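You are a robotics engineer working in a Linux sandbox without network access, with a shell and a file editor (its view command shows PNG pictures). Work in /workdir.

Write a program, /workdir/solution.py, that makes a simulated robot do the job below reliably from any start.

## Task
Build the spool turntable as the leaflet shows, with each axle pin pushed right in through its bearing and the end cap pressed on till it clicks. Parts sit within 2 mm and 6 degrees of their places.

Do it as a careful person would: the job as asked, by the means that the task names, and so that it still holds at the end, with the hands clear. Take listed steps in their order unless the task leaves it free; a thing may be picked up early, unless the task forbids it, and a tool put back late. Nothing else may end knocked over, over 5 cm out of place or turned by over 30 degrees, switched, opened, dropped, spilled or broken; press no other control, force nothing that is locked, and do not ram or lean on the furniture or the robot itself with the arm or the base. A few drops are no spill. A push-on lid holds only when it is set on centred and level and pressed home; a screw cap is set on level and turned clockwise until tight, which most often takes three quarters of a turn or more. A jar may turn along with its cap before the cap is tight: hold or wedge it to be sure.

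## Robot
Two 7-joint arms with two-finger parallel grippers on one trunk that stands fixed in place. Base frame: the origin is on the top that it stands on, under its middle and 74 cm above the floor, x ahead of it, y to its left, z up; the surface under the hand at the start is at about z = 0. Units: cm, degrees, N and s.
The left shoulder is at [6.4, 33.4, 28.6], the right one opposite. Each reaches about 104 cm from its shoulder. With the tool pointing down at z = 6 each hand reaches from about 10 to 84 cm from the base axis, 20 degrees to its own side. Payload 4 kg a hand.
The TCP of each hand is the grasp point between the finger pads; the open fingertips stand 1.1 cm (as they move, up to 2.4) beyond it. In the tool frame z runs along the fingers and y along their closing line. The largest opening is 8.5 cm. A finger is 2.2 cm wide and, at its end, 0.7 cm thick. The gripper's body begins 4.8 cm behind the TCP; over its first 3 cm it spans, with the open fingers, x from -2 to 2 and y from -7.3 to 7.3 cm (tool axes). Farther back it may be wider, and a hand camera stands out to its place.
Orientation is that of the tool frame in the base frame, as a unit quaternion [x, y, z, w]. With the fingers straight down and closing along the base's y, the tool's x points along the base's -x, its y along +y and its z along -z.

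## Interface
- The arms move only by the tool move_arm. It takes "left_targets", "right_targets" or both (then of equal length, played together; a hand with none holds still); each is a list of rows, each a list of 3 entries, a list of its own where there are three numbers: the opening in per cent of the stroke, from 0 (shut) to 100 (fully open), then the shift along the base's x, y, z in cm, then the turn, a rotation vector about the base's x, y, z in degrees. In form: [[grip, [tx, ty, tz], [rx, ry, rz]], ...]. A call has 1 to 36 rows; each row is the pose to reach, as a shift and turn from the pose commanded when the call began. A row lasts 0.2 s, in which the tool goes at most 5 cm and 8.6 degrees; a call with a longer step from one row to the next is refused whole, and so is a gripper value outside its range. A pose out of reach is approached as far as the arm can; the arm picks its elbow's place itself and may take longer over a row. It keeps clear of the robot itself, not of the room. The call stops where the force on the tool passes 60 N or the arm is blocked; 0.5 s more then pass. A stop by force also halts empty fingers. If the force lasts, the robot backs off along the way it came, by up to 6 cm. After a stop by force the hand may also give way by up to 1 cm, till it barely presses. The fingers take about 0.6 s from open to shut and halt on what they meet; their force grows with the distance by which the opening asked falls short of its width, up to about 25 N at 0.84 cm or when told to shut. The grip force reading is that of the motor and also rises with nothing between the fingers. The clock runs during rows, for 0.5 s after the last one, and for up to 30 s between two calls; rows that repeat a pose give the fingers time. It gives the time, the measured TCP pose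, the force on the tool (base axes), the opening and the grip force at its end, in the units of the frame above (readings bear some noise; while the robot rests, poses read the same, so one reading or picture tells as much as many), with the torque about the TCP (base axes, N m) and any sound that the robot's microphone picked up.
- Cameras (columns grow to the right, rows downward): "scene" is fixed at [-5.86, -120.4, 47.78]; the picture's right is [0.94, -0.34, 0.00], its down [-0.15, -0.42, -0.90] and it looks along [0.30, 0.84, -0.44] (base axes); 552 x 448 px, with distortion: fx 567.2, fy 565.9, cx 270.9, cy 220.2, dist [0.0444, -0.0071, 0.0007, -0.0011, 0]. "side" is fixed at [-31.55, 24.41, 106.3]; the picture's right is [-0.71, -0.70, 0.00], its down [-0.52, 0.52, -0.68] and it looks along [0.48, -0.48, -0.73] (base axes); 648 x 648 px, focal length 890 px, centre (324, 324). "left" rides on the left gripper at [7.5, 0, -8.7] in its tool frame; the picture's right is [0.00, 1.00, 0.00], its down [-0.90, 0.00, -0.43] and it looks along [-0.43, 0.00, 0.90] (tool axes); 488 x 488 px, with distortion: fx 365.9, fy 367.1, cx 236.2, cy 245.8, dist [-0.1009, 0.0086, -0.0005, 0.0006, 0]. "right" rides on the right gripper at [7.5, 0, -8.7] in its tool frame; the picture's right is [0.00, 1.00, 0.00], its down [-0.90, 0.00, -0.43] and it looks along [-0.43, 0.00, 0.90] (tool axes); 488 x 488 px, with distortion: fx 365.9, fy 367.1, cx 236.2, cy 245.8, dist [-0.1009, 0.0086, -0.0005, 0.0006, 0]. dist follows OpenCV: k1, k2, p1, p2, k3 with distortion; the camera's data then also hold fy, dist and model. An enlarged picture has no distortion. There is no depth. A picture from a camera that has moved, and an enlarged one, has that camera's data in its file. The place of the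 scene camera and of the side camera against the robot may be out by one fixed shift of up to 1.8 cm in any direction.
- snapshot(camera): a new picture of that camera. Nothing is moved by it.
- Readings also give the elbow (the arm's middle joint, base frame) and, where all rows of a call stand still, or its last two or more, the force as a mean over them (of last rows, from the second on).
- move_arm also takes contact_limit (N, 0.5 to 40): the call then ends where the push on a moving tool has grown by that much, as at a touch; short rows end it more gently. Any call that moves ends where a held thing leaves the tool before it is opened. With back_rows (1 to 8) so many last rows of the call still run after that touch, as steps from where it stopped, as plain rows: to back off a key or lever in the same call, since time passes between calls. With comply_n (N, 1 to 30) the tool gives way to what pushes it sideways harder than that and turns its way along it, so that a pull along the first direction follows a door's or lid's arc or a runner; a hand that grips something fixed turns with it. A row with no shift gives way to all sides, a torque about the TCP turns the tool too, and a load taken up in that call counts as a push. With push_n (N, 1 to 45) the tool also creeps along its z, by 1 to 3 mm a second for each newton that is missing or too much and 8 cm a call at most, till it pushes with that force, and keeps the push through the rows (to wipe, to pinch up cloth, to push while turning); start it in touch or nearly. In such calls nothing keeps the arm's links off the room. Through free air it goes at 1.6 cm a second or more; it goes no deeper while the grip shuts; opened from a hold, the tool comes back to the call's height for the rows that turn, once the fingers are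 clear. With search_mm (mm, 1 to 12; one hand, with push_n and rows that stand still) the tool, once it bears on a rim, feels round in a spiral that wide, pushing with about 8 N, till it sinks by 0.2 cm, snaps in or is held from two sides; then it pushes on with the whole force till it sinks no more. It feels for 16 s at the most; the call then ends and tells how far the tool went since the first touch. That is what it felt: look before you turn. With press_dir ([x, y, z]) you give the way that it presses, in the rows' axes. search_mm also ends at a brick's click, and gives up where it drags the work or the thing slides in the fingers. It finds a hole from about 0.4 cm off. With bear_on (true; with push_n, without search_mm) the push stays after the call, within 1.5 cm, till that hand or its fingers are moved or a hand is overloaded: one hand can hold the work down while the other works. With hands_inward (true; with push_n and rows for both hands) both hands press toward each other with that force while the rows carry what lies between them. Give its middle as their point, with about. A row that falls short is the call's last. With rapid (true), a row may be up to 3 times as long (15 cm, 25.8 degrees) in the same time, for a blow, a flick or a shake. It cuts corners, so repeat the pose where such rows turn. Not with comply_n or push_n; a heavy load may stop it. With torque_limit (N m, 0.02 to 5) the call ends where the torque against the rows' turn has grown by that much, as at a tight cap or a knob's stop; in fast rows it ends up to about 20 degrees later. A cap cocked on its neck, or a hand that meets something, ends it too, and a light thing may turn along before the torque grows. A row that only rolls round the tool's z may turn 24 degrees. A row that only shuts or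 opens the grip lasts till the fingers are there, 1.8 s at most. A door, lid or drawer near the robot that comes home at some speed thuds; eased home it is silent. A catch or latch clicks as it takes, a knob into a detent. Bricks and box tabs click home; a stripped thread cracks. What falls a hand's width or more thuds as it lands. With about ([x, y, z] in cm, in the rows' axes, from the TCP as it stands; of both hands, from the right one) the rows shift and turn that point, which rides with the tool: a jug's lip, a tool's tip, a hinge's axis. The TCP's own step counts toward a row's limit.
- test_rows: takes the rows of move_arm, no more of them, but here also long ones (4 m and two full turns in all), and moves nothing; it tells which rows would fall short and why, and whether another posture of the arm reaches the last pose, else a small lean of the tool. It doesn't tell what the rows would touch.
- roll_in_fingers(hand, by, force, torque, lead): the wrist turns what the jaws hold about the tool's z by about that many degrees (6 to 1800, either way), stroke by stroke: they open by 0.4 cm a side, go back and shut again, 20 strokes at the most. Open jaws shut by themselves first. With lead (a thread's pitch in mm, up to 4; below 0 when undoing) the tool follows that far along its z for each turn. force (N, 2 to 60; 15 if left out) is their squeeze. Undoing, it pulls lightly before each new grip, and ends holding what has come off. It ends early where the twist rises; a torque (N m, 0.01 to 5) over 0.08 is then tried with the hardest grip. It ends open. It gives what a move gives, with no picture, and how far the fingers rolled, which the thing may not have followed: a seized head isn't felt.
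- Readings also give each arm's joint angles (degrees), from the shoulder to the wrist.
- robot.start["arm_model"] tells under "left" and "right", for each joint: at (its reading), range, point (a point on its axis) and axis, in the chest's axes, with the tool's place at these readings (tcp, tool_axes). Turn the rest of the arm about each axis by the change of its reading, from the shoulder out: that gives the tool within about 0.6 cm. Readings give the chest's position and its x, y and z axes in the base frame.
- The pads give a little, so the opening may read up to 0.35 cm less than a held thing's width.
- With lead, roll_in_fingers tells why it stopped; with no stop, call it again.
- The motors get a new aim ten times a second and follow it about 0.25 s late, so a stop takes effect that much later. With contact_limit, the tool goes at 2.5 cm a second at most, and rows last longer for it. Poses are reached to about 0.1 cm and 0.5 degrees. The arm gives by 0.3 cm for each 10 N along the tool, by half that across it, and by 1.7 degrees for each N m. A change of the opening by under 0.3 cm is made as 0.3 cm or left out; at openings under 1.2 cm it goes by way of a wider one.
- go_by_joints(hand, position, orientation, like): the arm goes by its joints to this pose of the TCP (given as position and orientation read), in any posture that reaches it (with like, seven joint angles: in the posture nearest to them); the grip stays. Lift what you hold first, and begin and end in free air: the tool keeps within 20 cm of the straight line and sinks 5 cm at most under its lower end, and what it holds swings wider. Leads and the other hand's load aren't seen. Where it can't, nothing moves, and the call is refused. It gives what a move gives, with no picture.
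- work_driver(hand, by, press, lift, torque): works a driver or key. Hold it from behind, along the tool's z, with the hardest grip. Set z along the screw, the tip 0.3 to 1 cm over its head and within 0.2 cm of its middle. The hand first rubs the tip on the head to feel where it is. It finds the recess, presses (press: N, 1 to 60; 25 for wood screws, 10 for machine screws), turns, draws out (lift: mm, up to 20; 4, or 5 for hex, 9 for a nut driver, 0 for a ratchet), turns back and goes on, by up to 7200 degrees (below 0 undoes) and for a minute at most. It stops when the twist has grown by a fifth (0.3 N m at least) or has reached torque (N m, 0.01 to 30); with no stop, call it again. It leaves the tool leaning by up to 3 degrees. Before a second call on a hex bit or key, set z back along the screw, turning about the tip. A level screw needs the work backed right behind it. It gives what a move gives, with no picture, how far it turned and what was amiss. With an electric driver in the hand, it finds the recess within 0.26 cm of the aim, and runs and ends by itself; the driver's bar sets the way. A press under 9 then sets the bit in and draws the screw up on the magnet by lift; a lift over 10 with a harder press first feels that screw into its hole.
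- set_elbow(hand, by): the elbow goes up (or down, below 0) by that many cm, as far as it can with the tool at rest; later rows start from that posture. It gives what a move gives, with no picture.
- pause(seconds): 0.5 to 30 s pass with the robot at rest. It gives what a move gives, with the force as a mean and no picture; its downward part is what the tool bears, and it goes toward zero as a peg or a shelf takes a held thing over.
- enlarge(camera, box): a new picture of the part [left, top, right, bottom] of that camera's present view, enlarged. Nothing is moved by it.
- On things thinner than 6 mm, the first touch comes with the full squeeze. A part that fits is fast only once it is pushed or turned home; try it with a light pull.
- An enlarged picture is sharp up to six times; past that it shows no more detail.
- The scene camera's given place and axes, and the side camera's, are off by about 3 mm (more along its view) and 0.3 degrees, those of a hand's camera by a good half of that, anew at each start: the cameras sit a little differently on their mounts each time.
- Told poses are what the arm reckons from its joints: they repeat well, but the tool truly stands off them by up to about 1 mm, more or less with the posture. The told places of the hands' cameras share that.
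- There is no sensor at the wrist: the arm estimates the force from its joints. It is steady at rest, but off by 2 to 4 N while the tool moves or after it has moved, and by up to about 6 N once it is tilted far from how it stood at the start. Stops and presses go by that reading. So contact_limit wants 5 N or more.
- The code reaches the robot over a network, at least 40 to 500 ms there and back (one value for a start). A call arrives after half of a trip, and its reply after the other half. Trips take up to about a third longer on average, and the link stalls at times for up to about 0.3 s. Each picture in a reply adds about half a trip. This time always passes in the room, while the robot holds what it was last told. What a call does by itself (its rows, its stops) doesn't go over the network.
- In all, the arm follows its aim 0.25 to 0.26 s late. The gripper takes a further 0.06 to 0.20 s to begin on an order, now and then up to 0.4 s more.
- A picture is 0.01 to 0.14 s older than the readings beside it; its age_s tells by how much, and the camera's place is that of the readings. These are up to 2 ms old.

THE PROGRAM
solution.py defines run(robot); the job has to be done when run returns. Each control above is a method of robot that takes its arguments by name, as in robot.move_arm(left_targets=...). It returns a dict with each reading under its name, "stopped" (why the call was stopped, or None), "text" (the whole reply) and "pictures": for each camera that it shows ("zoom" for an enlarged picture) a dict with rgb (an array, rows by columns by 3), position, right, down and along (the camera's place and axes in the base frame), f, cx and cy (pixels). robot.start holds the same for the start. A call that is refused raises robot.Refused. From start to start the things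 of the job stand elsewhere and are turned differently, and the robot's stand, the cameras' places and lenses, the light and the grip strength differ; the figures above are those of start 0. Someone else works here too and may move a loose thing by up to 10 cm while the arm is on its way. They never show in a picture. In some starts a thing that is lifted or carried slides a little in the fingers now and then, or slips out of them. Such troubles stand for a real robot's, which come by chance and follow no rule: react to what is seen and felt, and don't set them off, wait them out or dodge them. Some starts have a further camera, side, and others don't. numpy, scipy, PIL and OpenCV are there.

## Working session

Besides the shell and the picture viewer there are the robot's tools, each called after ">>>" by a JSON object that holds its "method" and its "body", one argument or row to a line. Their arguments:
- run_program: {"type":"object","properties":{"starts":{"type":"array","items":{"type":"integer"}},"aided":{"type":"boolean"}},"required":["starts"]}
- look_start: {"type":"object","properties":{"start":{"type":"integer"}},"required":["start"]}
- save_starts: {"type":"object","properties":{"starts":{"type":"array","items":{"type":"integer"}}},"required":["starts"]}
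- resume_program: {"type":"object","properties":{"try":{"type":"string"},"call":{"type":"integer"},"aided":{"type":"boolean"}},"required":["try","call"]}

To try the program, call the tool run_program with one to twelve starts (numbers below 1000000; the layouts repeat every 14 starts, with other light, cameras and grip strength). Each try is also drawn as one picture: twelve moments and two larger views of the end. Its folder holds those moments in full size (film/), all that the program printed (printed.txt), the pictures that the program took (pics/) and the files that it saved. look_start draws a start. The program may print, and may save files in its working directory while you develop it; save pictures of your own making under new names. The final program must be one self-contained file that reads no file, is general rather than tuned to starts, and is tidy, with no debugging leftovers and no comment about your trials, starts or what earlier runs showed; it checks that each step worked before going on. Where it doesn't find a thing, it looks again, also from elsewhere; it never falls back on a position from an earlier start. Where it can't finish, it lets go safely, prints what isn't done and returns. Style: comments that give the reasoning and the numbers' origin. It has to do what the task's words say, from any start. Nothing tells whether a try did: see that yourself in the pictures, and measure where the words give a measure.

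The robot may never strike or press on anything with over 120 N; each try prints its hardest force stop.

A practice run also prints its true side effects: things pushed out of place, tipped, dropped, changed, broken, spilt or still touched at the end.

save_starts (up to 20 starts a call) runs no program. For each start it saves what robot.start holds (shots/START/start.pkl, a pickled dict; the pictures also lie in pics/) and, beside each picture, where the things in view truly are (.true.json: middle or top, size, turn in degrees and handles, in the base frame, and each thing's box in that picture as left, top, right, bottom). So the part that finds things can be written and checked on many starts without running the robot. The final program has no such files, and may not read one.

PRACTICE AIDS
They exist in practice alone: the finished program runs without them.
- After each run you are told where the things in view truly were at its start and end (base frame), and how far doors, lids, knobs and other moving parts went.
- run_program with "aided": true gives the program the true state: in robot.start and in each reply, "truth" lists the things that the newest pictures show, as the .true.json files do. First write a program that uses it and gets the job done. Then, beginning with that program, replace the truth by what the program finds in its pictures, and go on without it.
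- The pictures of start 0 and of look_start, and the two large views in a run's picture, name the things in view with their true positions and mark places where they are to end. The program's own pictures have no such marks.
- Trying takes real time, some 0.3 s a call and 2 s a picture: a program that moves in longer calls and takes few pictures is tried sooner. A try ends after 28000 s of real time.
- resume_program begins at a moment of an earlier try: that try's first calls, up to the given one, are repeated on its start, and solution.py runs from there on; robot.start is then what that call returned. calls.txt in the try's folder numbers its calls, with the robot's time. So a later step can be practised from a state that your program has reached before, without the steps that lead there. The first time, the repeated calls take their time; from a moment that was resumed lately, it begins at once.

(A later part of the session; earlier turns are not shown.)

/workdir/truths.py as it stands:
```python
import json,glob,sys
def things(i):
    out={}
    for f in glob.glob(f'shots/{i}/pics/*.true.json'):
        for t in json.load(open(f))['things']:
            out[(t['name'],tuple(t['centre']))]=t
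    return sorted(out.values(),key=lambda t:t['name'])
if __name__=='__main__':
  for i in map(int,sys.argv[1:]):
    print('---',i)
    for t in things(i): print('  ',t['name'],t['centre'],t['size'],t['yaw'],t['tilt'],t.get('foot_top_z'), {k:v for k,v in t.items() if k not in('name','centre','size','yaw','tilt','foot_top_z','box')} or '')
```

```bash
cd /workdir; cat src/8_job.py; cat src/hooks.py; cat dev.sh build.sh py
```

```text
# ----------------------------------------------------------------------------------------------
# The job.
# ----------------------------------------------------------------------------------------------

# Costs are in the units of awkwardness: a hand that leans 30 degrees costs 1.
EASY = 2.0           # a transfer that costs more is worth an extra step that makes it easier
EXTRA_STEP = 1.0


class Job(Scene):
    """The steps of the job, and the choice of the next one."""

    def __init__(self, robot):
        super().__init__(robot)
        self.steps = leaflet_steps(self.base)

    def empty(self, seats):
        return [seat for seat in seats if all(part.seat is not seat for part in self.room.parts)]

    def next_seats(self):
        return next(filter(None, map(self.empty, self.steps)), [])

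    # ---- Picking up

    def pick(self, plan):
        """Take a part. It is measured from above, and again just before the fingers close, in case it was moved."""
        arm, part = plan.arm, plan.part
        width = held_width(part.kind, plan.grasp)

        def grasp():
            return part.pose @ inverse(plan.grasp)

        arm.grip = 100 * (width + SPARE) / OPEN
        if not self.travel(arm, backed_off(grasp()), grasp()):
            raise Setback(f'the {arm.name} hand has no way to the {part.kind}')
        try:
            self.locate(arm, part, 0.8)
            arm.go(backed_off(grasp(), 3.0))
            if arm.feel(grasp(), 0.5):
                raise Setback(f'the fingers met something on their way to the {part.kind}')
            self.locate(arm, part, 0.3)
            if norm(place_of(grasp()) - place_of(arm.tool)) > 0.1:
                arm.go(grasp())
            arm.open_to(0)
            if abs(arm.width - width) > 0.3:          # the pads give about that much
                raise Setback(f'the fingers closed to {arm.width} cm on the {part.kind}')
        except Setback:
            arm.shunned.append(grasp())
            raise
        arm.load, arm.grasp = part, inverse(arm.tool) @ part.pose
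        arm.taken_from, arm.mishaps = part.pose, 0
        if part is not self.base:
            arm.go(shifted(arm.tool, 2.0 * Z), 0.7)
            self.measure_load(arm)

    # ---- Putting in place

    def hover(self, arm, part, seat, grasp):
        """Bring the hand over a seat. Returns the way the part is to lie there, in the seat's frame."""
        for _, frame in islice(clear_placings(self.room, arm, part, seat, grasp), 5):
            tool = frame @ inverse(grasp)
            entry = shifted(tool, seat.way_out)
            if self.travel(arm, shifted(entry, max(travel_height(arm) - entry[2, 3], 1.2) * Z), entry, tool):
                return inverse(seat.pose) @ frame
        return None

    def place(self, arm, seat):
        """Put the load in a seat. Returns False if, as it is held, it cannot be brought there."""
        part = arm.load
        # The platter hides the base, which is therefore measured before the platter is taken.
        on_sight = seat.holder and part is not self.platter
        spin = self.hover(arm, part, seat, arm.grasp)
        if spin is not None and on_sight and not self.locate_base(arm):
            spin = self.hover(arm, part, seat, arm.grasp)
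        if spin is None:
            return False
        held, planned = arm.grasp, seat.pose @ spin @ inverse(arm.grasp)

        def tool(out):
            """The hand's pose with the part that share of its way out from the seat."""
            # A part that has rolled in the fingers is not rolled back.
            across = 0 if is_lengthwise(held) else 1
            rolled = azimuth(held[across]) - azimuth(arm.grasp[across])
            result = seat.pose @ spin @ pose(rotation=turn(Z, rolled)) @ inverse(arm.grasp)
            # Past about 12 degrees from the pose that was planned, the hand might touch something.
            if norm(rotation_vector(result[:3, :3] @ planned[:3, :3].T)) > 12:
                raise Setback(f'the {part.kind} has swivelled in the fingers')
            return shifted(result, out * seat.way_out)

        self.measure_load(arm)
        arm.go(shifted(tool(1), min(3.0, arm.tool[2, 3] - tool(1)[2, 3]) * Z))
        if arm.feel(tool(1), 0.5):
            raise Setback(f'the {part.kind} met something above its place')
        # Line up just outside the seat. After a correction of over 3 mm, measure again.
        for _ in range(3):
            self.measure_load(arm)
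            if on_sight:
                self.locate(arm, self.base, 0.3)
            error = norm(place_of(tool(1)) - place_of(arm.tool))
            arm.settle(tool(1))
            if error < 0.3:
                break
        if part.kind == 'pin' and seat.holder:
            # The base gives way to a pin that rubs, so the hand goes 2 mm further. The rest is pushed in later.
            rise = self.find_hole(arm, seat, tool)
            short, allowed = arm.feel(shifted(tool(-0.1), rise * Z)), 0.9
        else:
            short, allowed = arm.feel(tool(0)), 0.35
        if short > allowed:
            arm.go(tool(1), 0.5)
            raise Setback(f'the {part.kind} stuck {short:.1f} cm short of its place')
        if seat.holder:
            part.set_seat(seat)
        else:
            part.pose = seat.pose
        self.let_go(arm)
        return True

    def find_hole(self, arm, seat, tool):
        """A pin that is 1 mm off its hole pushes the light base along, unfelt. So go 5 mm in and look, at
        heights just under 1 mm apart, as the camera is least sure of heights. Returns the one that works."""
        for rise in (-0.03, -0.12, 0.07, -0.21, 0.16):
            arm.settle(shifted(tool(1), rise * Z))
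            if not (arm.feel(shifted(tool(0.6), rise * Z)) or self.base_gave_way(arm, -0.5 * unit(seat.way_out))):
                return rise
        arm.go(tool(1), 0.5)
        raise Setback('the pin missed its hole')

    def put_down(self, arm, neatly=True):
        """Lay the load on the table, in whatever way the hand can."""
        part = arm.load
        places = list(islice(spare_places(self.room, self.arms, part, place_of(arm.tool)), 12))
        for place in places if neatly and arm.mishaps < 4 else []:
            seats = [Seat(part.kind, 'a spare place', frame, Z) for frame in resting_poses(part.kind, place)]
            if self.place(arm, self.handiest(arm, seats)):
                return
        # Failing that, lower it as it is till it touches, and see afterwards how it lies.
        for place in places[:4]:
            if self.travel(arm, pose([*place, travel_height(arm)], arm.tool[:3, :3])):
                break
        arm.feel(shifted(arm.tool, -arm.tool[2, 3] * Z))
        part.found = False
        self.let_go(arm)

    def handiest(self, arm, seats):
        return min(seats, key=lambda seat: placing_cost(self.room, arm, arm.load, seat, arm.grasp))

    def move_base(self, plan):
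        """Carry the base by its post, slowly enough for the loose bearings and pins to stay in it."""
        arm = plan.arm
        self.pick(plan)
        path = carrying(self.base.pose, plan.seat.pose, 0.8, 5.0) @ inverse(arm.grasp)
        try:
            arm.follow([shifted(arm.tool, BASE_LIFT / 2 * Z), path[0], *path, path[-1]])
        finally:
            # Whatever happened on the way, the base goes down where it is.
            lift = self.base.pose[2, 3]
            arm.command(straight(arm.tool, shifted(arm.tool, -lift * Z), 0.2))
            self.doubt_all()
            self.let_go(arm)
        self.locate(arm, self.base, 0.8)

    def let_go(self, arm):
        """Open a little and back off, slowly till the fingers are past the part."""
        arm.load = None
        arm.open_to(arm.width + LET_GO)
        arm.follow(straight(arm.tool, backed_off(arm.tool, 1.5), 0.5)
                   + straight(backed_off(arm.tool, 1.5), backed_off(arm.tool), 1.5))

    # ---- Pressing

    def push_pin_home(self, pin):
        """Pinch the pin's head and the fork's inner wall together: the base is too light to push against."""
        seat = pin.seat
        span = PIN_HEAD + PIN_SHANK + misfit(pin, seat)[0]
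        middle = apply(seat.pose, (PIN_SHANK - span / 2) * Z)
        # The fingertips reach 5 mm below the pin's axis, and open 4 mm wider on each side.
        tips = pose((0.5 - fingertip(span)) * Z)
        tools = [pose(middle, tool_rotation(azimuth(seat.way_out) + side, pitch)) @ tips
                 for side in (-90, 90) for pitch in range(-30, 31, 10)]
        for arm, tool in islice(easiest(self.room, self.arms, tools, span + 0.8), 5):
            arm.grip = 100 * (span + 0.8) / OPEN
            if not self.travel(arm, backed_off(tool), tool):
                continue
            before = self.base.pose
            self.locate(arm, self.base, 0.8)
            if arm.feel(self.base.pose @ inverse(before) @ tool, 0.5):
                raise Setback('the fingers met something on their way to a pin')
            arm.open_to(PIN_HEAD + PIN_SHANK - 0.5)
            # With the pin home the jaws span its length.
            width, pin.checked = arm.width, False
            pin.pressed = abs(width - PIN_HEAD - PIN_SHANK) < 0.1
            self.let_go(arm)
            if not pin.pressed:
                raise Setback(f'the fingers closed to {width} cm over a pin and its fork')
            return
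        # With no room for the fingers, a pin will do that is seen to be well within the task's 2 mm.
        pin.pressed = misfit(pin, seat)[0] < 0.12
        if not pin.pressed:
            raise Setback('no hand can get at a pin to push it home')

    def press_cap(self):
        """Press with the shut fingers, tilted so that one edge of their tips bears on the cap's middle."""
        def tool(yaw, pitch):
            top = apply(self.cap.pose, CAP_HEIGHT / 2 * Z)
            return pose(top, tool_rotation(yaw, pitch)) @ pose([-np.sign(pitch), 0, -fingertip(0)])

        tools = [shifted(tool(yaw, sign * pitch), 0.6 * Z)
                 for yaw in range(0, 360, 15) for pitch in range(8, 49, 8) for sign in (-1, 1)]
        for arm, above in islice(easiest(self.room, self.arms, tools, 0.0, [self.cap]), 5):
            yaw, pitch, _ = tool_angles(above)
            arm.grip = 40.0          # shut fingers would hide the middle of the platter
            if not self.travel(arm, backed_off(above), above):
                continue
            self.locate(arm, self.base, 0.8)
            arm.open_to(0)
            arm.go(shifted(tool(yaw, pitch), 0.6 * Z))
            arm.settle(shifted(tool(yaw, pitch), 0.6 * Z))
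            arm.wait(0.5)
            free = arm.force[2]
            # The arm gives 0.3 mm for each newton, so a step adds under 7 N. No push fit takes over
            # 45 N: a cap that bears more in silence has already clicked as it was set on.
            for _ in range(16):
                reply = arm.command(straight(arm.tool, shifted(arm.tool, -0.2 * Z), 0.1))
                self.cap.pressed = 'snap' in reply['text'] or 'click' in reply['text'] or arm.force[2] - free > 47
                if self.cap.pressed or reply['stopped'] or arm.tool[2, 3] < tool(yaw, pitch)[2, 3] - 0.6:
                    break
            self.cap.checked = False
            arm.command(straight(arm.tool, shifted(arm.tool, 3 * Z), 0.5))
            arm.grip = 40.0
            arm.go(backed_off(above))
            if not self.cap.pressed:
                raise Setback('the cap did not click')
            return
        raise Setback('no hand can get at the cap to press it')

    def shove(self, part):
        """Push a part out of a cramped spot with the shut fingers. Returns False if there is no way."""
        part.shoves += 1
        centre, points = place_of(part.pose), apply(part.pose, PART_POINTS[part.kind])
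        # A pin that stands on its head is pushed high up, so that it lies down.
        lifts = [2.4] if part.kind == 'pin' and part.pose[2, 2] > 0.9 else [0.2, 0.55]
        heights = points[:, 2].min() + np.array(lifts)
        # 4 cm make room for a finger. Push toward open table, and away from the base.
        clearance = self.room.clearance([part])
        ends = sorted((centre + 4 * heading(angle) for angle in range(0, 360, 20)),
                      key=lambda end: -clearance[cell_of(end)] - level_distance(end, place_of(self.base.pose)) / 2)
        for end in ends:
            push = end - centre
            swept = np.vstack([points + share * push + 0.2 * Z for share in (0.25, 0.5, 0.75, 1)])
            if not self.room.is_free(swept, np.zeros(len(swept)), [part]):
                continue
            behind = centre + unit(push) * (((points - centre) @ unit(push)).min() - 1.4)
            tools = [pose([*behind[:2], height], tool_rotation(yaw, pitch)) @ pose(-fingertip(0) * Z)
                     for yaw in range(0, 360, 30) for pitch in (-20, 0, 20) for height in heights]
            for arm, tool in islice(easiest(self.room, self.arms, tools, 0.0), 8):
                path = straight(tool, shifted(tool, push), 1.0)
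                arm.grip = 0.0
                if self.room.is_clear(path, 0.0, 0.05, [part]) and self.travel(arm, backed_off(tool), tool, path[-1]):
                    part.found = False
                    if not arm.feel(tool, 0.5):
                        arm.feel(path[-1], 0.5)
                    arm.go(backed_off(arm.tool))
                    return True
        return False

    # ---- Deciding

    def loose(self, kind):
        return [part for part in self.room.parts if part.kind == kind and not part.seat]

    def direct_plan(self, parts, seats):
        """The easiest transfer in the best matching of these parts and seats. A pair that no hand can
        manage counts as 20, more than any that one can."""
        plans = {(part, seat): plan_transfer(self.room, self.arms, part, seat)
                 for part in parts for seat in seats}
        matching = min(([plans[pair] for pair in zip(order, seats)] for order in permutations(parts, len(seats))),
                       key=lambda chosen: sum(plan.cost if plan else 20 for plan in chosen))
        return cheapest(matching)

    def base_plan(self, seats):
        """A move of the base after which these seats are easier to get at, or None."""
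        start, kind = self.base.pose, seats[0].kind
        model = Part(kind, seats[0].pose)
        holds = [inverse(tool) @ model.pose for _, _, tool in grasps(model) if lean_of(tool) < 1][:2]

        def hardships(frame):
            """For each seat, its cost for a part taken straight from above, with the base at that pose."""
            self.base.pose = frame
            costs = [min([5.0] + [placing_cost(self.room, arm, model, seat, hold)
                                  for arm in self.arms for hold in holds]) for seat in seats]
            self.base.pose = start
            return costs

        now = hardships(start)
        if min(now) < EASY:
            return None
        carried = [self.base] + [part for part in self.room.parts if part.seat]
        vacant = self.room.clearance(carried) > FORK_OUTSIDE + PIN_HEAD
        shifts = [0 * Z] + [distance * heading(angle) for distance in (4, 8) for angle in range(0, 360, 45)
                            if vacant[cell_of(place_of(start) + distance * heading(angle))]]
        # Small moves come first: a shift of 4 cm, or a turn of 120 degrees, costs 1.
        moves = [(norm(shift) / 4 + abs(angle) / 120, pose(place_of(start) + shift, turn(Z, angle) @ start[:3, :3]))
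                 for shift in shifts for angle in (0, 25, -25, 45, -45, 70, -70, 95, -95, 120, -120, 150, -150)]
        best, least = None, sum(now) - EXTRA_STEP
        for effort, frame in sorted(moves, key=lambda move: move[0]):
            cost = effort + sum(hardships(frame)) if effort < least else np.inf
            plan = cost < least and plan_base_move(self.room, self.arms, self.base, frame)
            if plan and cost + plan.cost / 2 < least:
                best, least = plan, cost + plan.cost / 2
        return best

    def stagings(self, part):
        """Transfers to places on the table, in each way that the part can lie there."""
        for place in islice(spare_places(self.room, self.arms, part, place_of(self.base.pose)), 5):
            frames = resting_poses(part.kind, place)
            for frame in frames[:12:3] if part.kind == 'pin' else frames:
                plan = plan_transfer(self.room, self.arms, part, Seat(part.kind, 'a spare place', frame, Z))
                if plan:
                    yield plan

    def staging_plan(self, parts, seats, least):
        """A transfer to a spare place from which a part goes to a seat for less than that in all, or None."""
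        best = None
        for first in chain(*map(self.stagings, parts)):
            if first.cost + EXTRA_STEP < least:
                start, first.part.pose = first.part.pose, first.seat.pose
                second = cheapest(plan_transfer(self.room, self.arms, first.part, seat) for seat in seats)
                first.part.pose = start
                if second and first.cost + EXTRA_STEP + second.cost < least:
                    best, least = first, first.cost + EXTRA_STEP + second.cost
            if least < EXTRA_STEP + EASY:
                break
        return best

    def choose(self, seats):
        """Fit a part straight away if that is easy. Else first turn the base, or lay the part elsewhere."""
        parts = self.loose(seats[0].kind)
        direct = self.direct_plan(parts, seats)
        if direct and direct.cost < EASY:
            return direct
        post_is_free = self.empty(self.steps[2])
        return ((post_is_free and self.base_plan(seats))
                or self.staging_plan(parts, seats, direct.cost if direct else np.inf) or direct)

    def clearing_plan(self, part, seats):
        """For a part that has fallen onto the base, and would be in the way there."""
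        direct = cheapest(plan_transfer(self.room, self.arms, part, seat) for seat in seats
                          if seat.kind == part.kind and part is not self.platter)
        if direct and direct.cost < EXTRA_STEP + EASY:
            return direct
        return cheapest(islice(self.stagings(part), 12)) or direct

    def carry_out(self, plan, parts, aim):
        """With no plan, shove one of these parts, in the hope that there is one afterwards."""
        if not plan:
            if not any(part is not self.platter and part.shoves < 3 and self.shove(part) for part in parts):
                raise Failure(f'no hand can {aim}')
        elif plan.part is self.base:
            self.move_base(plan)
        else:
            self.transfer(plan)

    def transfer(self, plan):
        """Take a part to a seat, or lay it down again if the grasp turns out not to allow that."""
        if plan.part is self.platter and plan.seat.holder:
            # The base is measured from the posture in which the platter will be set on.
            plan.arm.grip = 100.0
            self.hover(plan.arm, plan.part, plan.seat, plan.grasp)
            self.locate_base(plan.arm)
        self.pick(plan)
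        if not self.place(plan.arm, plan.seat):
            self.put_down(plan.arm)

    def advance(self):
        """Do the next thing that the leaflet asks. Returns False when nothing is left."""
        if not self.overview:
            self.survey()
        for part in self.room.parts:
            if not part.found:
                self.search(part, [seat for seat in self.next_seats() if seat.kind == part.kind and self.base.found])
        seats = self.next_seats()
        for arm in self.arms:
            if arm.load:
                # A platter is laid down after any mishap, since the base has to be measured anew.
                wanted = seats and seats[0].kind == arm.load.kind and arm.load is not self.platter
                if not (wanted and arm.mishaps < 3 and self.place(arm, self.handiest(arm, seats))):
                    self.put_down(arm)
                return True
        for part in self.room.parts:
            if not part.seat and part is not self.base and self.is_over_base(part.pose, RADII[part.kind] - 0.3):
                self.carry_out(self.clearing_plan(part, seats), [part], f'take the {part.kind} off the base')
                return True
        for part in self.room.parts:
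            if part.seat and not part.checked and not (self.platter.seat and part.kind in ('bearing', 'pin')):
                self.inspect(part)
            if part.seat and part.kind == 'pin' and (not part.pressed or misfit(part, part.seat)[0] > 0.2):
                self.push_pin_home(part)
                return True
        if seats:
            self.carry_out(self.choose(seats), self.loose(seats[0].kind), f'fit {seats[0].name}')
        elif not self.cap.pressed:
            self.press_cap()
        else:
            return False
        return True

    def recover(self):
        """Get the hands out of whatever they were doing, and note what they have lost."""
        for arm in self.arms:
            arm.wait(0.5)
            arm.mishaps += 1
            if arm.has_dropped():
                part, arm.load = arm.load, None
                part.found = False
                if level_distance(place_of(part.pose), place_of(arm.taken_from)) < 1:
                    part.pose = arm.taken_from
                if part is self.platter:
                    self.doubt_all()
            if arm.tool[2, 3] < travel_height(arm) - 1:
                if not arm.load and arm.grip == 0:
                    arm.open_to(arm.width + SPARE)
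                away = shifted(arm.tool, 3 * Z) if arm.load else backed_off(arm.tool, 3)
                arm.command(straight(arm.tool, away, 0.7))

    def work(self):
        """A job without mishaps takes about 20 steps."""
        for _ in range(70):
            try:
                if not self.advance():
                    return
            except Setback as setback:
                print(f'Trying again: {setback}.')
                self.recover()
        raise Failure('too much went wrong')

    def stand_down(self):
        """Lay down whatever is still held, and take the hands away."""
        for arm, neatly in product(self.arms, (True, False)):
            with suppress(Setback):
                if arm.load:
                    self.put_down(arm, neatly)
        for arm in self.arms:
            with suppress(Setback):
                self.park(arm)

    def undone(self):
        empty = [seat for seats in self.steps for seat in self.empty(seats)]
        proud = [part.seat for part in (*self.pins, self.cap) if part.seat and not part.pressed]
        return [f'fit {seat.name}' for seat in empty] + [f'push home {seat.name}' for seat in proud]


def run(robot):
    job = Job(robot)
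    try:
        job.work()
        print('The turntable is built.')
    except (Failure, Setback) as reason:
        print(f'Giving up, as {reason}. Still to do: {", ".join(job.undone())}.')
    job.stand_down()


# ======== development hooks (never in the final program) ========
import pickle, time, traceback
np.set_printoptions(precision=2, suppress=True, linewidth=200)
NAMES = {'base': 'turntable base', 'bearing': 'ball bearing', 'pin': 'axle pin', 'platter': 'platter', 'cap': 'end cap'}
LOG, REC, STATE = [], [], {'t': 0, 'truth': None, 'n': 0, 'data': None, 'job': None}
def log(*a):
    LOG.append(f"{STATE['n']:4d} {STATE['t']:6.1f} " + ' '.join(str(x) for x in a))
class Spy:
    def __init__(s, robot): s._r = robot; s.start = robot.start; s.Refused = robot.Refused
    def __getattr__(s, name):
        def call(**kw):
            STATE['n'] += 1
            if STATE['n'] > 1300 or STATE.get('bad', 0) > 9: raise RuntimeError('dev guard')
            try: r = getattr(s._r, name)(**kw)
            except s.Refused as e:
                log('REFUSED', name, e); raise
            STATE['t'] = r.get('t', STATE['t']); STATE['truth'] = r.get('truth') or STATE['truth']
            if name == 'enlarge': STATE['data'] = r['pictures']['zoom']
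            keys = ('t:', 'left_', 'right_', 'chest', 'right joints allow', 'left joints allow', 'truth')
            extra = ' | '.join(l for l in r['text'].split('\n') if l and not l.startswith(keys))
            if name == 'move_arm':
                h = 'left' if 'left_targets' in kw else 'right'
                T = pose(r[h + '_position'], Rotation.from_quat(r[h + '_orientation']).as_matrix())
                log('    mv', h[0], len(kw[h + '_targets']), 'feel' if 'contact_limit' in kw else '', place_of(T), tool_angles(T).round().astype(int), 'F', np.array(r[h + '_contact_force']), 'w', r[h + '_width'], 'q', np.round(r[h + '_joint angles']).astype(int), r['stopped'] or '', extra[:300])
            elif name == 'test_rows':
                if 'in reach' not in extra: log('    test', extra[:300])
            elif name != 'enlarge' and ('sound' in extra.lower() or 'hear' in extra.lower()): log('   ', name, extra[:200])
            return r
        return call
def truth_error(kind, frame):
    c = apply(frame, {'base': 3.0, 'platter': 1.1, 'pin': 0.2}.get(kind, 0) * Z)
    ts = [t for t in STATE['truth'] or [] if t['name'] == NAMES[kind]]
    if not ts: return ''
    t = min(ts, key=lambda t: norm(c - t['centre']))
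    return f"err {c - t['centre']} T {t['centre']} y{t['yaw']:.0f} t{t['tilt']}"
_sight = Scene.sight
def sight(self, arm, part, guesses, spread, reach, axes=np.eye(3)):
    t0 = time.process_time(); f = _sight(self, arm, part, guesses, spread, reach, axes)
    import sys; who = sys._getframe(1).f_code.co_name.replace('<listcomp>', 'lead')
    near = min(guesses, key=lambda g: norm(g - f.pose))
    log(f"  see#{len(REC)} {who} {arm.name[0]} {part.kind} s={f.support:.2f} L={f.length:.0f} d={place_of(f.pose) - place_of(near)} a={norm(rotation_vector(f.pose[:3,:3] @ near[:3,:3].T)):.1f} z={f.pose[2,3]:.2f}", truth_error(part.kind, f.pose), f"{time.process_time() - t0:.1f}s")
    record(arm, who=who, kind=part.kind, guesses=guesses, spread=spread, reach=reach, axes=axes, result=f.pose, support=f.support,
           parts=[(p.kind, p.pose) for p in self.room.parts if p.found and p is not part], rack=self.room.rack[0][1] if self.room.rack else None)
    return f
Scene.sight = sight
def record(arm, **kw):
    d = dict(STATE['data']); d['rgb'] = cv2.imencode('.jpg', d['rgb'], [1, 97, cv2.IMWRITE_JPEG_SAMPLING_FACTOR, cv2.IMWRITE_JPEG_SAMPLING_FACTOR_444])[1]
    REC.append(dict(kw, data=d, tool=arm.tool, width=arm.width, mount=arm.mount, arm=arm.name, truth=STATE['truth'], n=STATE['n'], tint=arm.table_blueness))
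_look = Arm.look
def look(self, points=None, border=0.5):
    p = _look(self, points, border)
    if points is None: log(f'  wide#{len(REC)}', self.name[0]); record(self, who='wide', kind=None)
    return p
Arm.look = look
def traced(cls, name, describe=lambda *a: '', after=None):
    inner = getattr(cls, name)
    def outer(self, *a, **k):
        log(name.upper(), describe(self, *a))
        try: r = inner(self, *a, **k)
        except Setback as e:
            log('!!', name, e); raise
        if after: log('  ->', after(self, *a))
        return r
    setattr(cls, name, outer)
traced(Job, 'pick', lambda s, p: f"{p.part.kind} {p.arm.name} -> {p.seat.name} cost {p.cost:.1f} at {place_of(p.part.pose)} {tool_angles(p.part.pose @ inverse(p.grasp)).round()}")
traced(Job, 'place', lambda s, a, seat: seat.name)
traced(Job, 'inspect', lambda s, p: p.kind, lambda s, p: f"misfit {p.seat.name} {np.array(misfit(p, p.seat))}")
for n in ('push_pin_home', 'press_cap', 'recover', 'put_down', 'move_base'): traced(Job, n)
traced(Scene, 'search', lambda s, p, *a: p.kind)
traced(Scene, 'identify', lambda s, p, place: f'{p.kind} {place}')
traced(Scene, 'survey', after=lambda s: f"mounts {[(len(a.mounts), (a.mount - CAMERA_PLACE).round(2).tolist(), round(float(a.table_blueness), 2)) for a in s.arms]}")
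_recover = Job.recover
def recover(self): STATE['bad'] = STATE.get('bad', 0) + 1; _recover(self)
Job.recover = recover
_init = Job.__init__
def init(self, robot): _init(self, robot); STATE['job'] = self
Job.__init__ = init
_run = run
def run(robot):
    try: _run(Spy(robot))
    except Exception as e: print('dev guard' if 'dev guard' in str(e) else traceback.format_exc()[-700:])
    finally:
        print('calls', STATE['n'], 't', STATE['t'], 'pics', len(REC), 'cpu', round(time.process_time()))
        open('log.txt', 'w').write('\n'.join(LOG) + '\n')
        pickle.dump(dict(rec=REC, heights=STATE['job'].room.heights), open('rec.pkl', 'wb'))
#!/bin/bash
# dev build: library + logging hooks
cd /workdir; ./build.sh; cat lib.py src/hooks.py > solution.py; python3 -m py_compile solution.py
#!/bin/bash
cd /workdir; cat src/[1-9]_*.py > lib.py
#!/bin/bash
cd /workdir; ./build.sh; PYTHONPATH=$PYTHONPATH:/workdir exec python3 "$@"
```

```bash
cd /workdir; export OMP_NUM_THREADS=1 OPENBLAS_NUM_THREADS=1; ./build.sh; python3 -m pyflakes lib.py 2>&1 | head; grep -n "wrap" t/fake.py | head; (timeout 560 ./py t/fake.py 0 1 2 3 4 5 6 4:104 7:116 > /tmp/f1.txt 2>&1 &) ; sleep 2; PYTHONPATH=/workdir timeout 560 python3 t/fake.py 7 8 9 10 11 12 13 11:3 5:108 > /tmp/f2.txt 2>&1; sleep 5; tail -n 40 /tmp/f1.txt /tmp/f2.txt | cut -c1-250
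```

```text
python3.13: No module named pyflakes
141:    a=tool_angles(plan.part.pose@inverse(plan.grasp)); plan.arm.robot.seq.append(f"{plan.part.kind[:2].upper() if is_lengthwise(plan.grasp) else plan.part.kind[:2]}{plan.arm.name[0].upper()}{plan.cost:.1f}{'' if plan.seat.holder else '*'+(str([round(norm(place_of(plan.seat.pose)-place_of(plan.part.pose))),round(wrap(azimuth(plan.seat.pose[:3,0])-azimuth(plan.part.pose[:3,0])))]) if plan.part.kind=='base' else '')}({a[1]:.0f},{a[2]:.0f}"); _pick(self,plan)
==> /tmp/f1.txt <==

==> /tmp/f2.txt <==
Traceback (most recent call last):
  File "/workdir/t/fake.py", line 3, in <module>
    from vt import *
  File "/workdir/vt.py", line 3, in <module>
    from lib import *
  File "/workdir/lib.py", line 14, in <module>
    import cv2
ModuleNotFoundError: No module named 'cv2'
```

```bash
cd /workdir; pkill -f t/fake.py; sed -i 's/^from vt import \*/from vt import *\ndef wrap(a): return (a + 180) % 360 - 180/' t/fake.py; export OMP_NUM_THREADS=1 OPENBLAS_NUM_THREADS=1; (timeout 560 ./py t/fake.py 0 1 2 3 4 5 6 4:104 7:116 > /tmp/f1.txt 2>&1 &) ; sleep 5; timeout 550 ./py t/fake.py 7 8 9 10 11 12 13 11:3 5:108 > /tmp/f2.txt 2>&1; sleep 15; tail -n 40 /tmp/f1.txt /tmp/f2.txt | cut -c1-250
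```

```text
==> /tmp/f1.txt <==
0 OK 51s t=496 hi=[7, 7, 7, 10] 13  
1 OK 28s t=347 hi=[7, 7, 11, 9] 9  
2 OK 31s t=367 hi=[7, 7, 7, 9] 9  
3 OK 65s t=428 hi=[7, 7, 11, 10] 12  
4 OK 49s t=369 hi=[7, 7, 7, 9] 10  
5 OK 80s t=485 hi=[7, 7, 7, 10] 13  
6 OK 48s t=426 hi=[7, 7, 7, 9] 11  
4:104 OK 64s t=529 hi=[7, 7, 7, 9] 16 ['drop pin r=10.3 ax=0 z=0.7', 'drop pin r=7.5 ax=0 z=0.7', 'drop pin r=8.4 ax=0 z=0.7'] 

==> /tmp/f2.txt <==
7 OK 39s t=366 hi=[7, 7, 11, 9] 9  
8 OK 35s t=330 hi=[7, 7, 7, 9] 9  
9 OK 56s t=430 hi=[7, 7, 7, 10] 11  
10 OK 67s t=454 hi=[7, 7, 7, 10] 12  
11 OK 39s t=387 hi=[7, 7, 7, 9] 10  
12 OK 52s t=389 hi=[7, 20, 7, 9] 10  
13 OK 61s t=432 hi=[7, 7, 7, 10] 11  
11:3 OK 53s t=456 hi=[7, 7, 7, 18, 10] 11 ['moved base to [ 29. -36.   0.]'] ['1xthe base is not where it was.']
5:108 OK 55s t=520 hi=[7, 7, 7, 10] 15 ['drop pin r=38.8 ax=0 z=0.7', 'drop pin r=62.3 ax=0 z=0.7', 'drop platter r=2.2 ax=1 z=2.0'] 
```

```bash
cd /workdir; ./dev.sh
```

```text
(no output)
```

>>> {"method": "run_program", "body": {
  "starts": [14,17,20,22,27,39],
  "aided": true
}}

```text
start 14: the program ran to its end; ended at 852 s after 471 calls; force stops 0; side effects: none; picture: runs/030_start14/film.png
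truly, at the start (base frame, cm): turntable base middle [24.8, -51.1, 3.0], turned -139.0 degrees; ball bearing middle [28.9, -24.8, 1.5], turned 0.0 degrees; axle pin middle [18.9, -33.8, 0.7], turned -141.0 degrees; ball bearing middle [28.9, -28.8, 1.5], turned 0.0 degrees; axle pin middle [19.1, -29.1, 0.7], turned -175.0 degrees; ball bearing middle [28.9, -32.8, 1.5], turned 0.0 degrees; axle pin middle [18.8, -18.4, 0.7], turned -166.0 degrees; ball bearing middle [29.0, -21.4, 1.6], turned -90.0 degrees; platter middle [37.1, -73.6, 1.1], turned 112.0 degrees; end cap middle [10.5, -63.4, 0.8], turned -25.0 degrees; leaflet middle [48.1, -38.3, 13.3], turned -88.0 degrees; leaflet middle [48.9, 17.0, 13.3], turned -90.0 degrees; clamp nut middle [25.3, 15.6, 7.0], turned -90.0 degrees; clogged hot end middle [20.9, -0.1, 1.5], turned -90.0 degrees; fan shroud middle [22.8, 17.0, 5.0], turned -90.0 degrees; new hot end middle [20.9, 17.0, 4.4], turned -90.0 degrees
truly, at the end (base frame, cm): turntable base middle [24.8, -54.5, 3.0], turned 127.0 degrees; ball bearing middle [37.3, -28.4, 1.1], turned 168.0 degrees; axle pin middle [25.6, -60.3, 1.6], turned 112.0 degrees; ball bearing middle [25.5, -59.5, 1.6], turned 7.0 degrees; axle pin middle [19.4, -52.3, 1.6], turned -110.0 degrees; ball bearing middle [20.2, -52.6, 1.6], turned -113.0 degrees; axle pin middle [47.0, -11.4, 0.7], turned 180.0 degrees; ball bearing middle [28.8, -51.5, 1.6], turned 127.0 degrees; platter middle [37.1, -73.6, 1.1], turned 112.0 degrees; end cap middle [10.5, -63.4, 0.8], turned -25.0 degrees; scrap tray middle [23.0, 37.0, 1.3], turned -87.0 degrees
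Trying again: the right arm stopped: stopped in row 10 (right hand): the held thing left the tool; the commanded pose is now the measured one.
Trying again: the pin is not where it was.
Trying again: the left hand has no way to the pin.
Giving up, as no hand can fit axle pin 2. Still to do: fit axle pin 2, fit the bearing on the post, fit the platter, fit the end cap.
calls 471 t 851.7 pics 118 cpu 105

start 17: the program ran to its end; ended at 684 s after 531 calls; force stops 0; side effects: none; picture: runs/030_start17/film.png
truly, at the start (base frame, cm): turntable base middle [22.1, -37.1, 3.0], turned -15.0 degrees; ball bearing middle [28.9, -9.8, 1.5], turned 0.0 degrees; axle pin middle [22.6, -26.7, 0.7], turned -170.0 degrees; ball bearing middle [28.9, -13.8, 1.5], turned 0.0 degrees; axle pin middle [16.1, -21.9, 0.7], turned -173.0 degrees; ball bearing middle [28.9, -17.8, 1.5], turned 0.0 degrees; axle pin middle [7.8, -14.3, 0.7], turned -137.0 degrees; ball bearing middle [29.0, -6.4, 1.6], turned -90.0 degrees; platter middle [27.2, -57.4, 1.1], turned -48.0 degrees; end cap middle [6.8, -41.4, 0.8], turned -143.0 degrees; leaflet middle [51.0, -32.1, 13.3], turned -88.0 degrees; clogged hot end middle [20.9, 14.9, 1.5], turned -90.0 degrees; clamp nut middle [25.3, 30.6, 7.0], turned -90.0 degrees; leaflet middle [48.9, 32.0, 13.3], turned -90.0 degrees
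truly, at the end (base frame, cm): turntable base middle [30.3, -37.2, 3.0], turned -131.0 degrees; ball bearing middle [35.0, -35.6, 1.6], turned -74.0 degrees; axle pin middle [35.8, -35.3, 1.6], turned 124.0 degrees; ball bearing middle [26.5, -34.0, 1.6], turned -131.0 degrees; axle pin middle [25.9, -33.4, 1.6], turned 34.0 degrees; ball bearing middle [29.4, -42.1, 1.6], turned 169.0 degrees; axle pin middle [29.2, -42.9, 1.6], turned 154.0 degrees; ball bearing middle [30.3, -37.2, 3.2], turned -88.0 degrees; platter middle [30.3, -37.2, 3.8], turned 31.0 degrees; end cap middle [30.3, -37.2, 5.8], turned -100.0 degrees; scrap tray middle [23.0, 52.0, 1.3], turned -87.0 degrees; clamp nut middle [25.3, 30.6, 7.0], turned -90.0 degrees; leaflet middle [48.9, 32.0, 13.3], turned -90.0 degrees; fan shroud middle [22.8, 32.0, 5.0], turned -90.0 degrees; new hot end middle [20.9, 32.0, 4.4], turned -90.0 degrees
The turntable is built.
calls 531 t 683.9 pics 145 cpu 77

start 20: the program ran to its end; ended at 698 s after 521 calls; force stops 0; side effects: none; picture: runs/030_start20/film.png
truly, at the start (base frame, cm): turntable base middle [22.7, -26.1, 3.0], turned 170.0 degrees; ball bearing middle [23.9, 0.2, 1.5], turned 0.0 degrees; axle pin middle [11.5, -22.9, 0.7], turned -154.0 degrees; ball bearing middle [23.9, -3.8, 1.5], turned 0.0 degrees; axle pin middle [14.9, -2.2, 0.7], turned -157.0 degrees; ball bearing middle [23.9, -7.8, 1.5], turned 0.0 degrees; axle pin middle [6.1, 6.1, 0.7], turned -158.0 degrees; ball bearing middle [24.0, 3.6, 1.6], turned -90.0 degrees; platter middle [23.3, -46.2, 1.1], turned 106.0 degrees; end cap middle [-0.9, -23.7, 0.8], turned 13.0 degrees; leaflet middle [44.7, -24.3, 13.3], turned -86.0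 degrees; clogged hot end middle [15.9, 24.9, 1.5], turned -90.0 degrees
truly, at the end (base frame, cm): turntable base middle [22.1, -25.7, 3.0], turned -119.0 degrees; ball bearing middle [26.4, -23.1, 1.6], turned -59.0 degrees; axle pin middle [27.1, -22.7, 1.6], turned -73.0 degrees; ball bearing middle [22.2, -30.7, 1.6], turned 1.0 degrees; axle pin middle [17.0, -22.9, 1.6], turned -104.0 degrees; ball bearing middle [17.7, -23.4, 1.6], turned 61.0 degrees; axle pin middle [22.2, -31.6, 1.6], turned 91.0 degrees; ball bearing middle [22.1, -25.7, 3.2], turned -42.0 degrees; platter middle [22.1, -25.7, 3.8], turned -171.0 degrees; end cap middle [22.1, -25.7, 5.8], turned -82.0 degrees; leaflet middle [43.9, 42.0, 13.3], turned -90.0 degrees
Trying again: the bearing stuck 1.9 cm short of its place.
The turntable is built.
calls 521 t 698.4 pics 138 cpu 64

start 22: the program ran to its end; ended at 518 s after 397 calls; force stops 0; side effects: none; picture: runs/030_start22/film.png
truly, at the start (base frame, cm): turntable base middle [25.0, -21.3, 3.0], turned 7.0 degrees; ball bearing middle [28.9, 0.2, 1.5], turned 0.0 degrees; axle pin middle [20.7, -10.4, 0.7], turned -164.0 degrees; ball bearing middle [28.9, -3.8, 1.5], turned 0.0 degrees; axle pin middle [6.0, -11.1, 0.7], turned 165.0 degrees; ball bearing middle [28.9, -7.8, 1.5], turned 0.0 degrees; axle pin middle [17.1, -3.8, 0.7], turned 166.0 degrees; ball bearing middle [29.0, 3.6, 1.6], turned -90.0 degrees; platter middle [26.8, -42.8, 1.1], turned 174.0 degrees; end cap middle [16.3, -45.7, 0.8], turned 170.0 degrees; leaflet middle [49.4, -17.5, 13.3], turned -96.0 degrees
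truly, at the end (base frame, cm): turntable base middle [25.0, -21.3, 3.0], turned 7.0 degrees; ball bearing middle [25.6, -26.3, 1.6], turned 15.0 degrees; axle pin middle [25.7, -27.1, 1.6], turned 155.0 degrees; ball bearing middle [20.5, -19.4, 1.6], turned -113.0 degrees; axle pin middle [19.7, -19.0, 1.6], turned 62.0 degrees; ball bearing middle [29.0, -18.4, 1.6], turned -54.0 degrees; axle pin middle [29.7, -17.9, 1.6], turned 142.0 degrees; ball bearing middle [25.0, -21.3, 3.2], turned 133.0 degrees; platter middle [25.0, -21.3, 3.8], turned -117.0 degrees; end cap middle [16.3, -45.7, 0.8], turned 170.0 degrees; leaflet middle [48.9, 42.0, 13.3], turned -90.0 degrees
Giving up, as no hand can fit the end cap. Still to do: fit the end cap.
calls 397 t 517.6 pics 102 cpu 48

start 27: the program ran to its end; ended at 720 s after 563 calls; force stops 0; side effects: none; picture: runs/030_start27/film.png
truly, at the start (base frame, cm): turntable base middle [22.3, -39.5, 3.0], turned -72.0 degrees; ball bearing middle [28.9, -14.8, 1.5], turned 0.0 degrees; axle pin middle [11.0, -26.4, 0.7], turned 168.0 degrees; ball bearing middle [28.9, -18.8, 1.5], turned 0.0 degrees; axle pin middle [18.8, -27.0, 0.7], turned 179.0 degrees; ball bearing middle [28.9, -22.8, 1.5], turned 0.0 degrees; axle pin middle [19.5, -20.0, 0.7], turned 177.0 degrees; ball bearing middle [29.0, -11.4, 1.6], turned -90.0 degrees; platter middle [17.9, -58.9, 1.1], turned 108.0 degrees; end cap middle [6.5, -44.6, 0.8], turned 145.0 degrees; leaflet middle [50.8, -33.9, 13.3], turned -88.0 degrees; clogged hot end middle [20.9, 9.9, 1.5], turned -90.0 degrees; clamp nut middle [25.3, 25.6, 7.0], turned -90.0 degrees; leaflet middle [48.9, 27.0, 13.3], turned -90.0 degrees
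truly, at the end (base frame, cm): turntable base middle [27.4, -45.6, 3.0], turned 23.0 degrees; ball bearing middle [30.4, -41.6, 1.6], turned -37.0 degrees; axle pin middle [29.7, -51.0, 1.6], turned -158.0 degrees; ball bearing middle [29.4, -50.2, 1.6], turned 24.0 degrees; axle pin middle [21.6, -44.9, 1.6], turned 68.0 degrees; ball bearing middle [22.5, -45.0, 1.6], turned -97.0 degrees; axle pin middle [30.9, -40.9, 1.6], turned -51.0 degrees; ball bearing middle [27.4, -45.6, 3.2], turned -147.0 degrees; platter middle [27.4, -45.6, 3.8], turned 153.0 degrees; end cap middle [27.4, -45.6, 5.8], turned -115.0 degrees; scrap tray middle [23.0, 47.0, 1.3], turned -87.0 degrees; clamp nut middle [25.3, 25.6, 7.0], turned -90.0 degrees; leaflet middle [48.9, 27.0, 13.3], turned -90.0 degrees; fan shroud middle [22.8, 27.0, 5.0], turned -90.0 degrees
Trying again: the base is not where it was.
The turntable is built.
calls 563 t 720.4 pics 157 cpu 76

start 39: the program ran to its end; ended at 768 s after 502 calls; force stops 0; side effects: none; picture: runs/030_start39/film.png
truly, at the start (base frame, cm): turntable base middle [21.6, -29.7, 3.0], turned 56.0 degrees; ball bearing middle [28.9, -4.8, 1.5], turned 0.0 degrees; axle pin middle [12.2, -13.6, 0.7], turned 154.0 degrees; ball bearing middle [28.9, -8.8, 1.5], turned 0.0 degrees; axle pin middle [22.1, -17.9, 0.7], turned 163.0 degrees; ball bearing middle [28.9, -12.8, 1.5], turned 0.0 degrees; axle pin middle [22.5, -11.4, 0.7], turned -140.0 degrees; ball bearing middle [29.0, -1.4, 1.6], turned -90.0 degrees; platter middle [14.6, -53.2, 1.1], turned -21.0 degrees; end cap middle [-0.3, -21.5, 0.8], turned -46.0 degrees; leaflet middle [46.9, -25.2, 13.3], turned -90.0 degrees; clogged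 hot end middle [20.9, 19.9, 1.5], turned -90.0 degrees
truly, at the end (base frame, cm): turntable base middle [21.6, -30.3, 3.0], turned -65.0 degrees; ball bearing middle [17.1, -32.4, 1.6], turned 115.0 degrees; axle pin middle [16.3, -32.8, 1.6], turned 100.0 degrees; ball bearing middle [22.0, -25.4, 1.6], turned -5.0 degrees; axle pin middle [26.4, -33.7, 1.6], turned 71.0 degrees; ball bearing middle [25.7, -33.2, 1.6], turned -125.0 degrees; axle pin middle [22.1, -24.5, 1.6], turned -170.0 degrees; ball bearing middle [21.6, -30.3, 3.2], turned -100.0 degrees; platter middle [21.6, -30.3, 3.8], turned -11.0 degrees; end cap middle [21.6, -30.3, 5.8], turned -19.0 degrees; leaflet middle [48.9, 37.0, 13.3], turned -90.0 degrees
The turntable is built.
calls 502 t 767.8 pics 131 cpu 63
```

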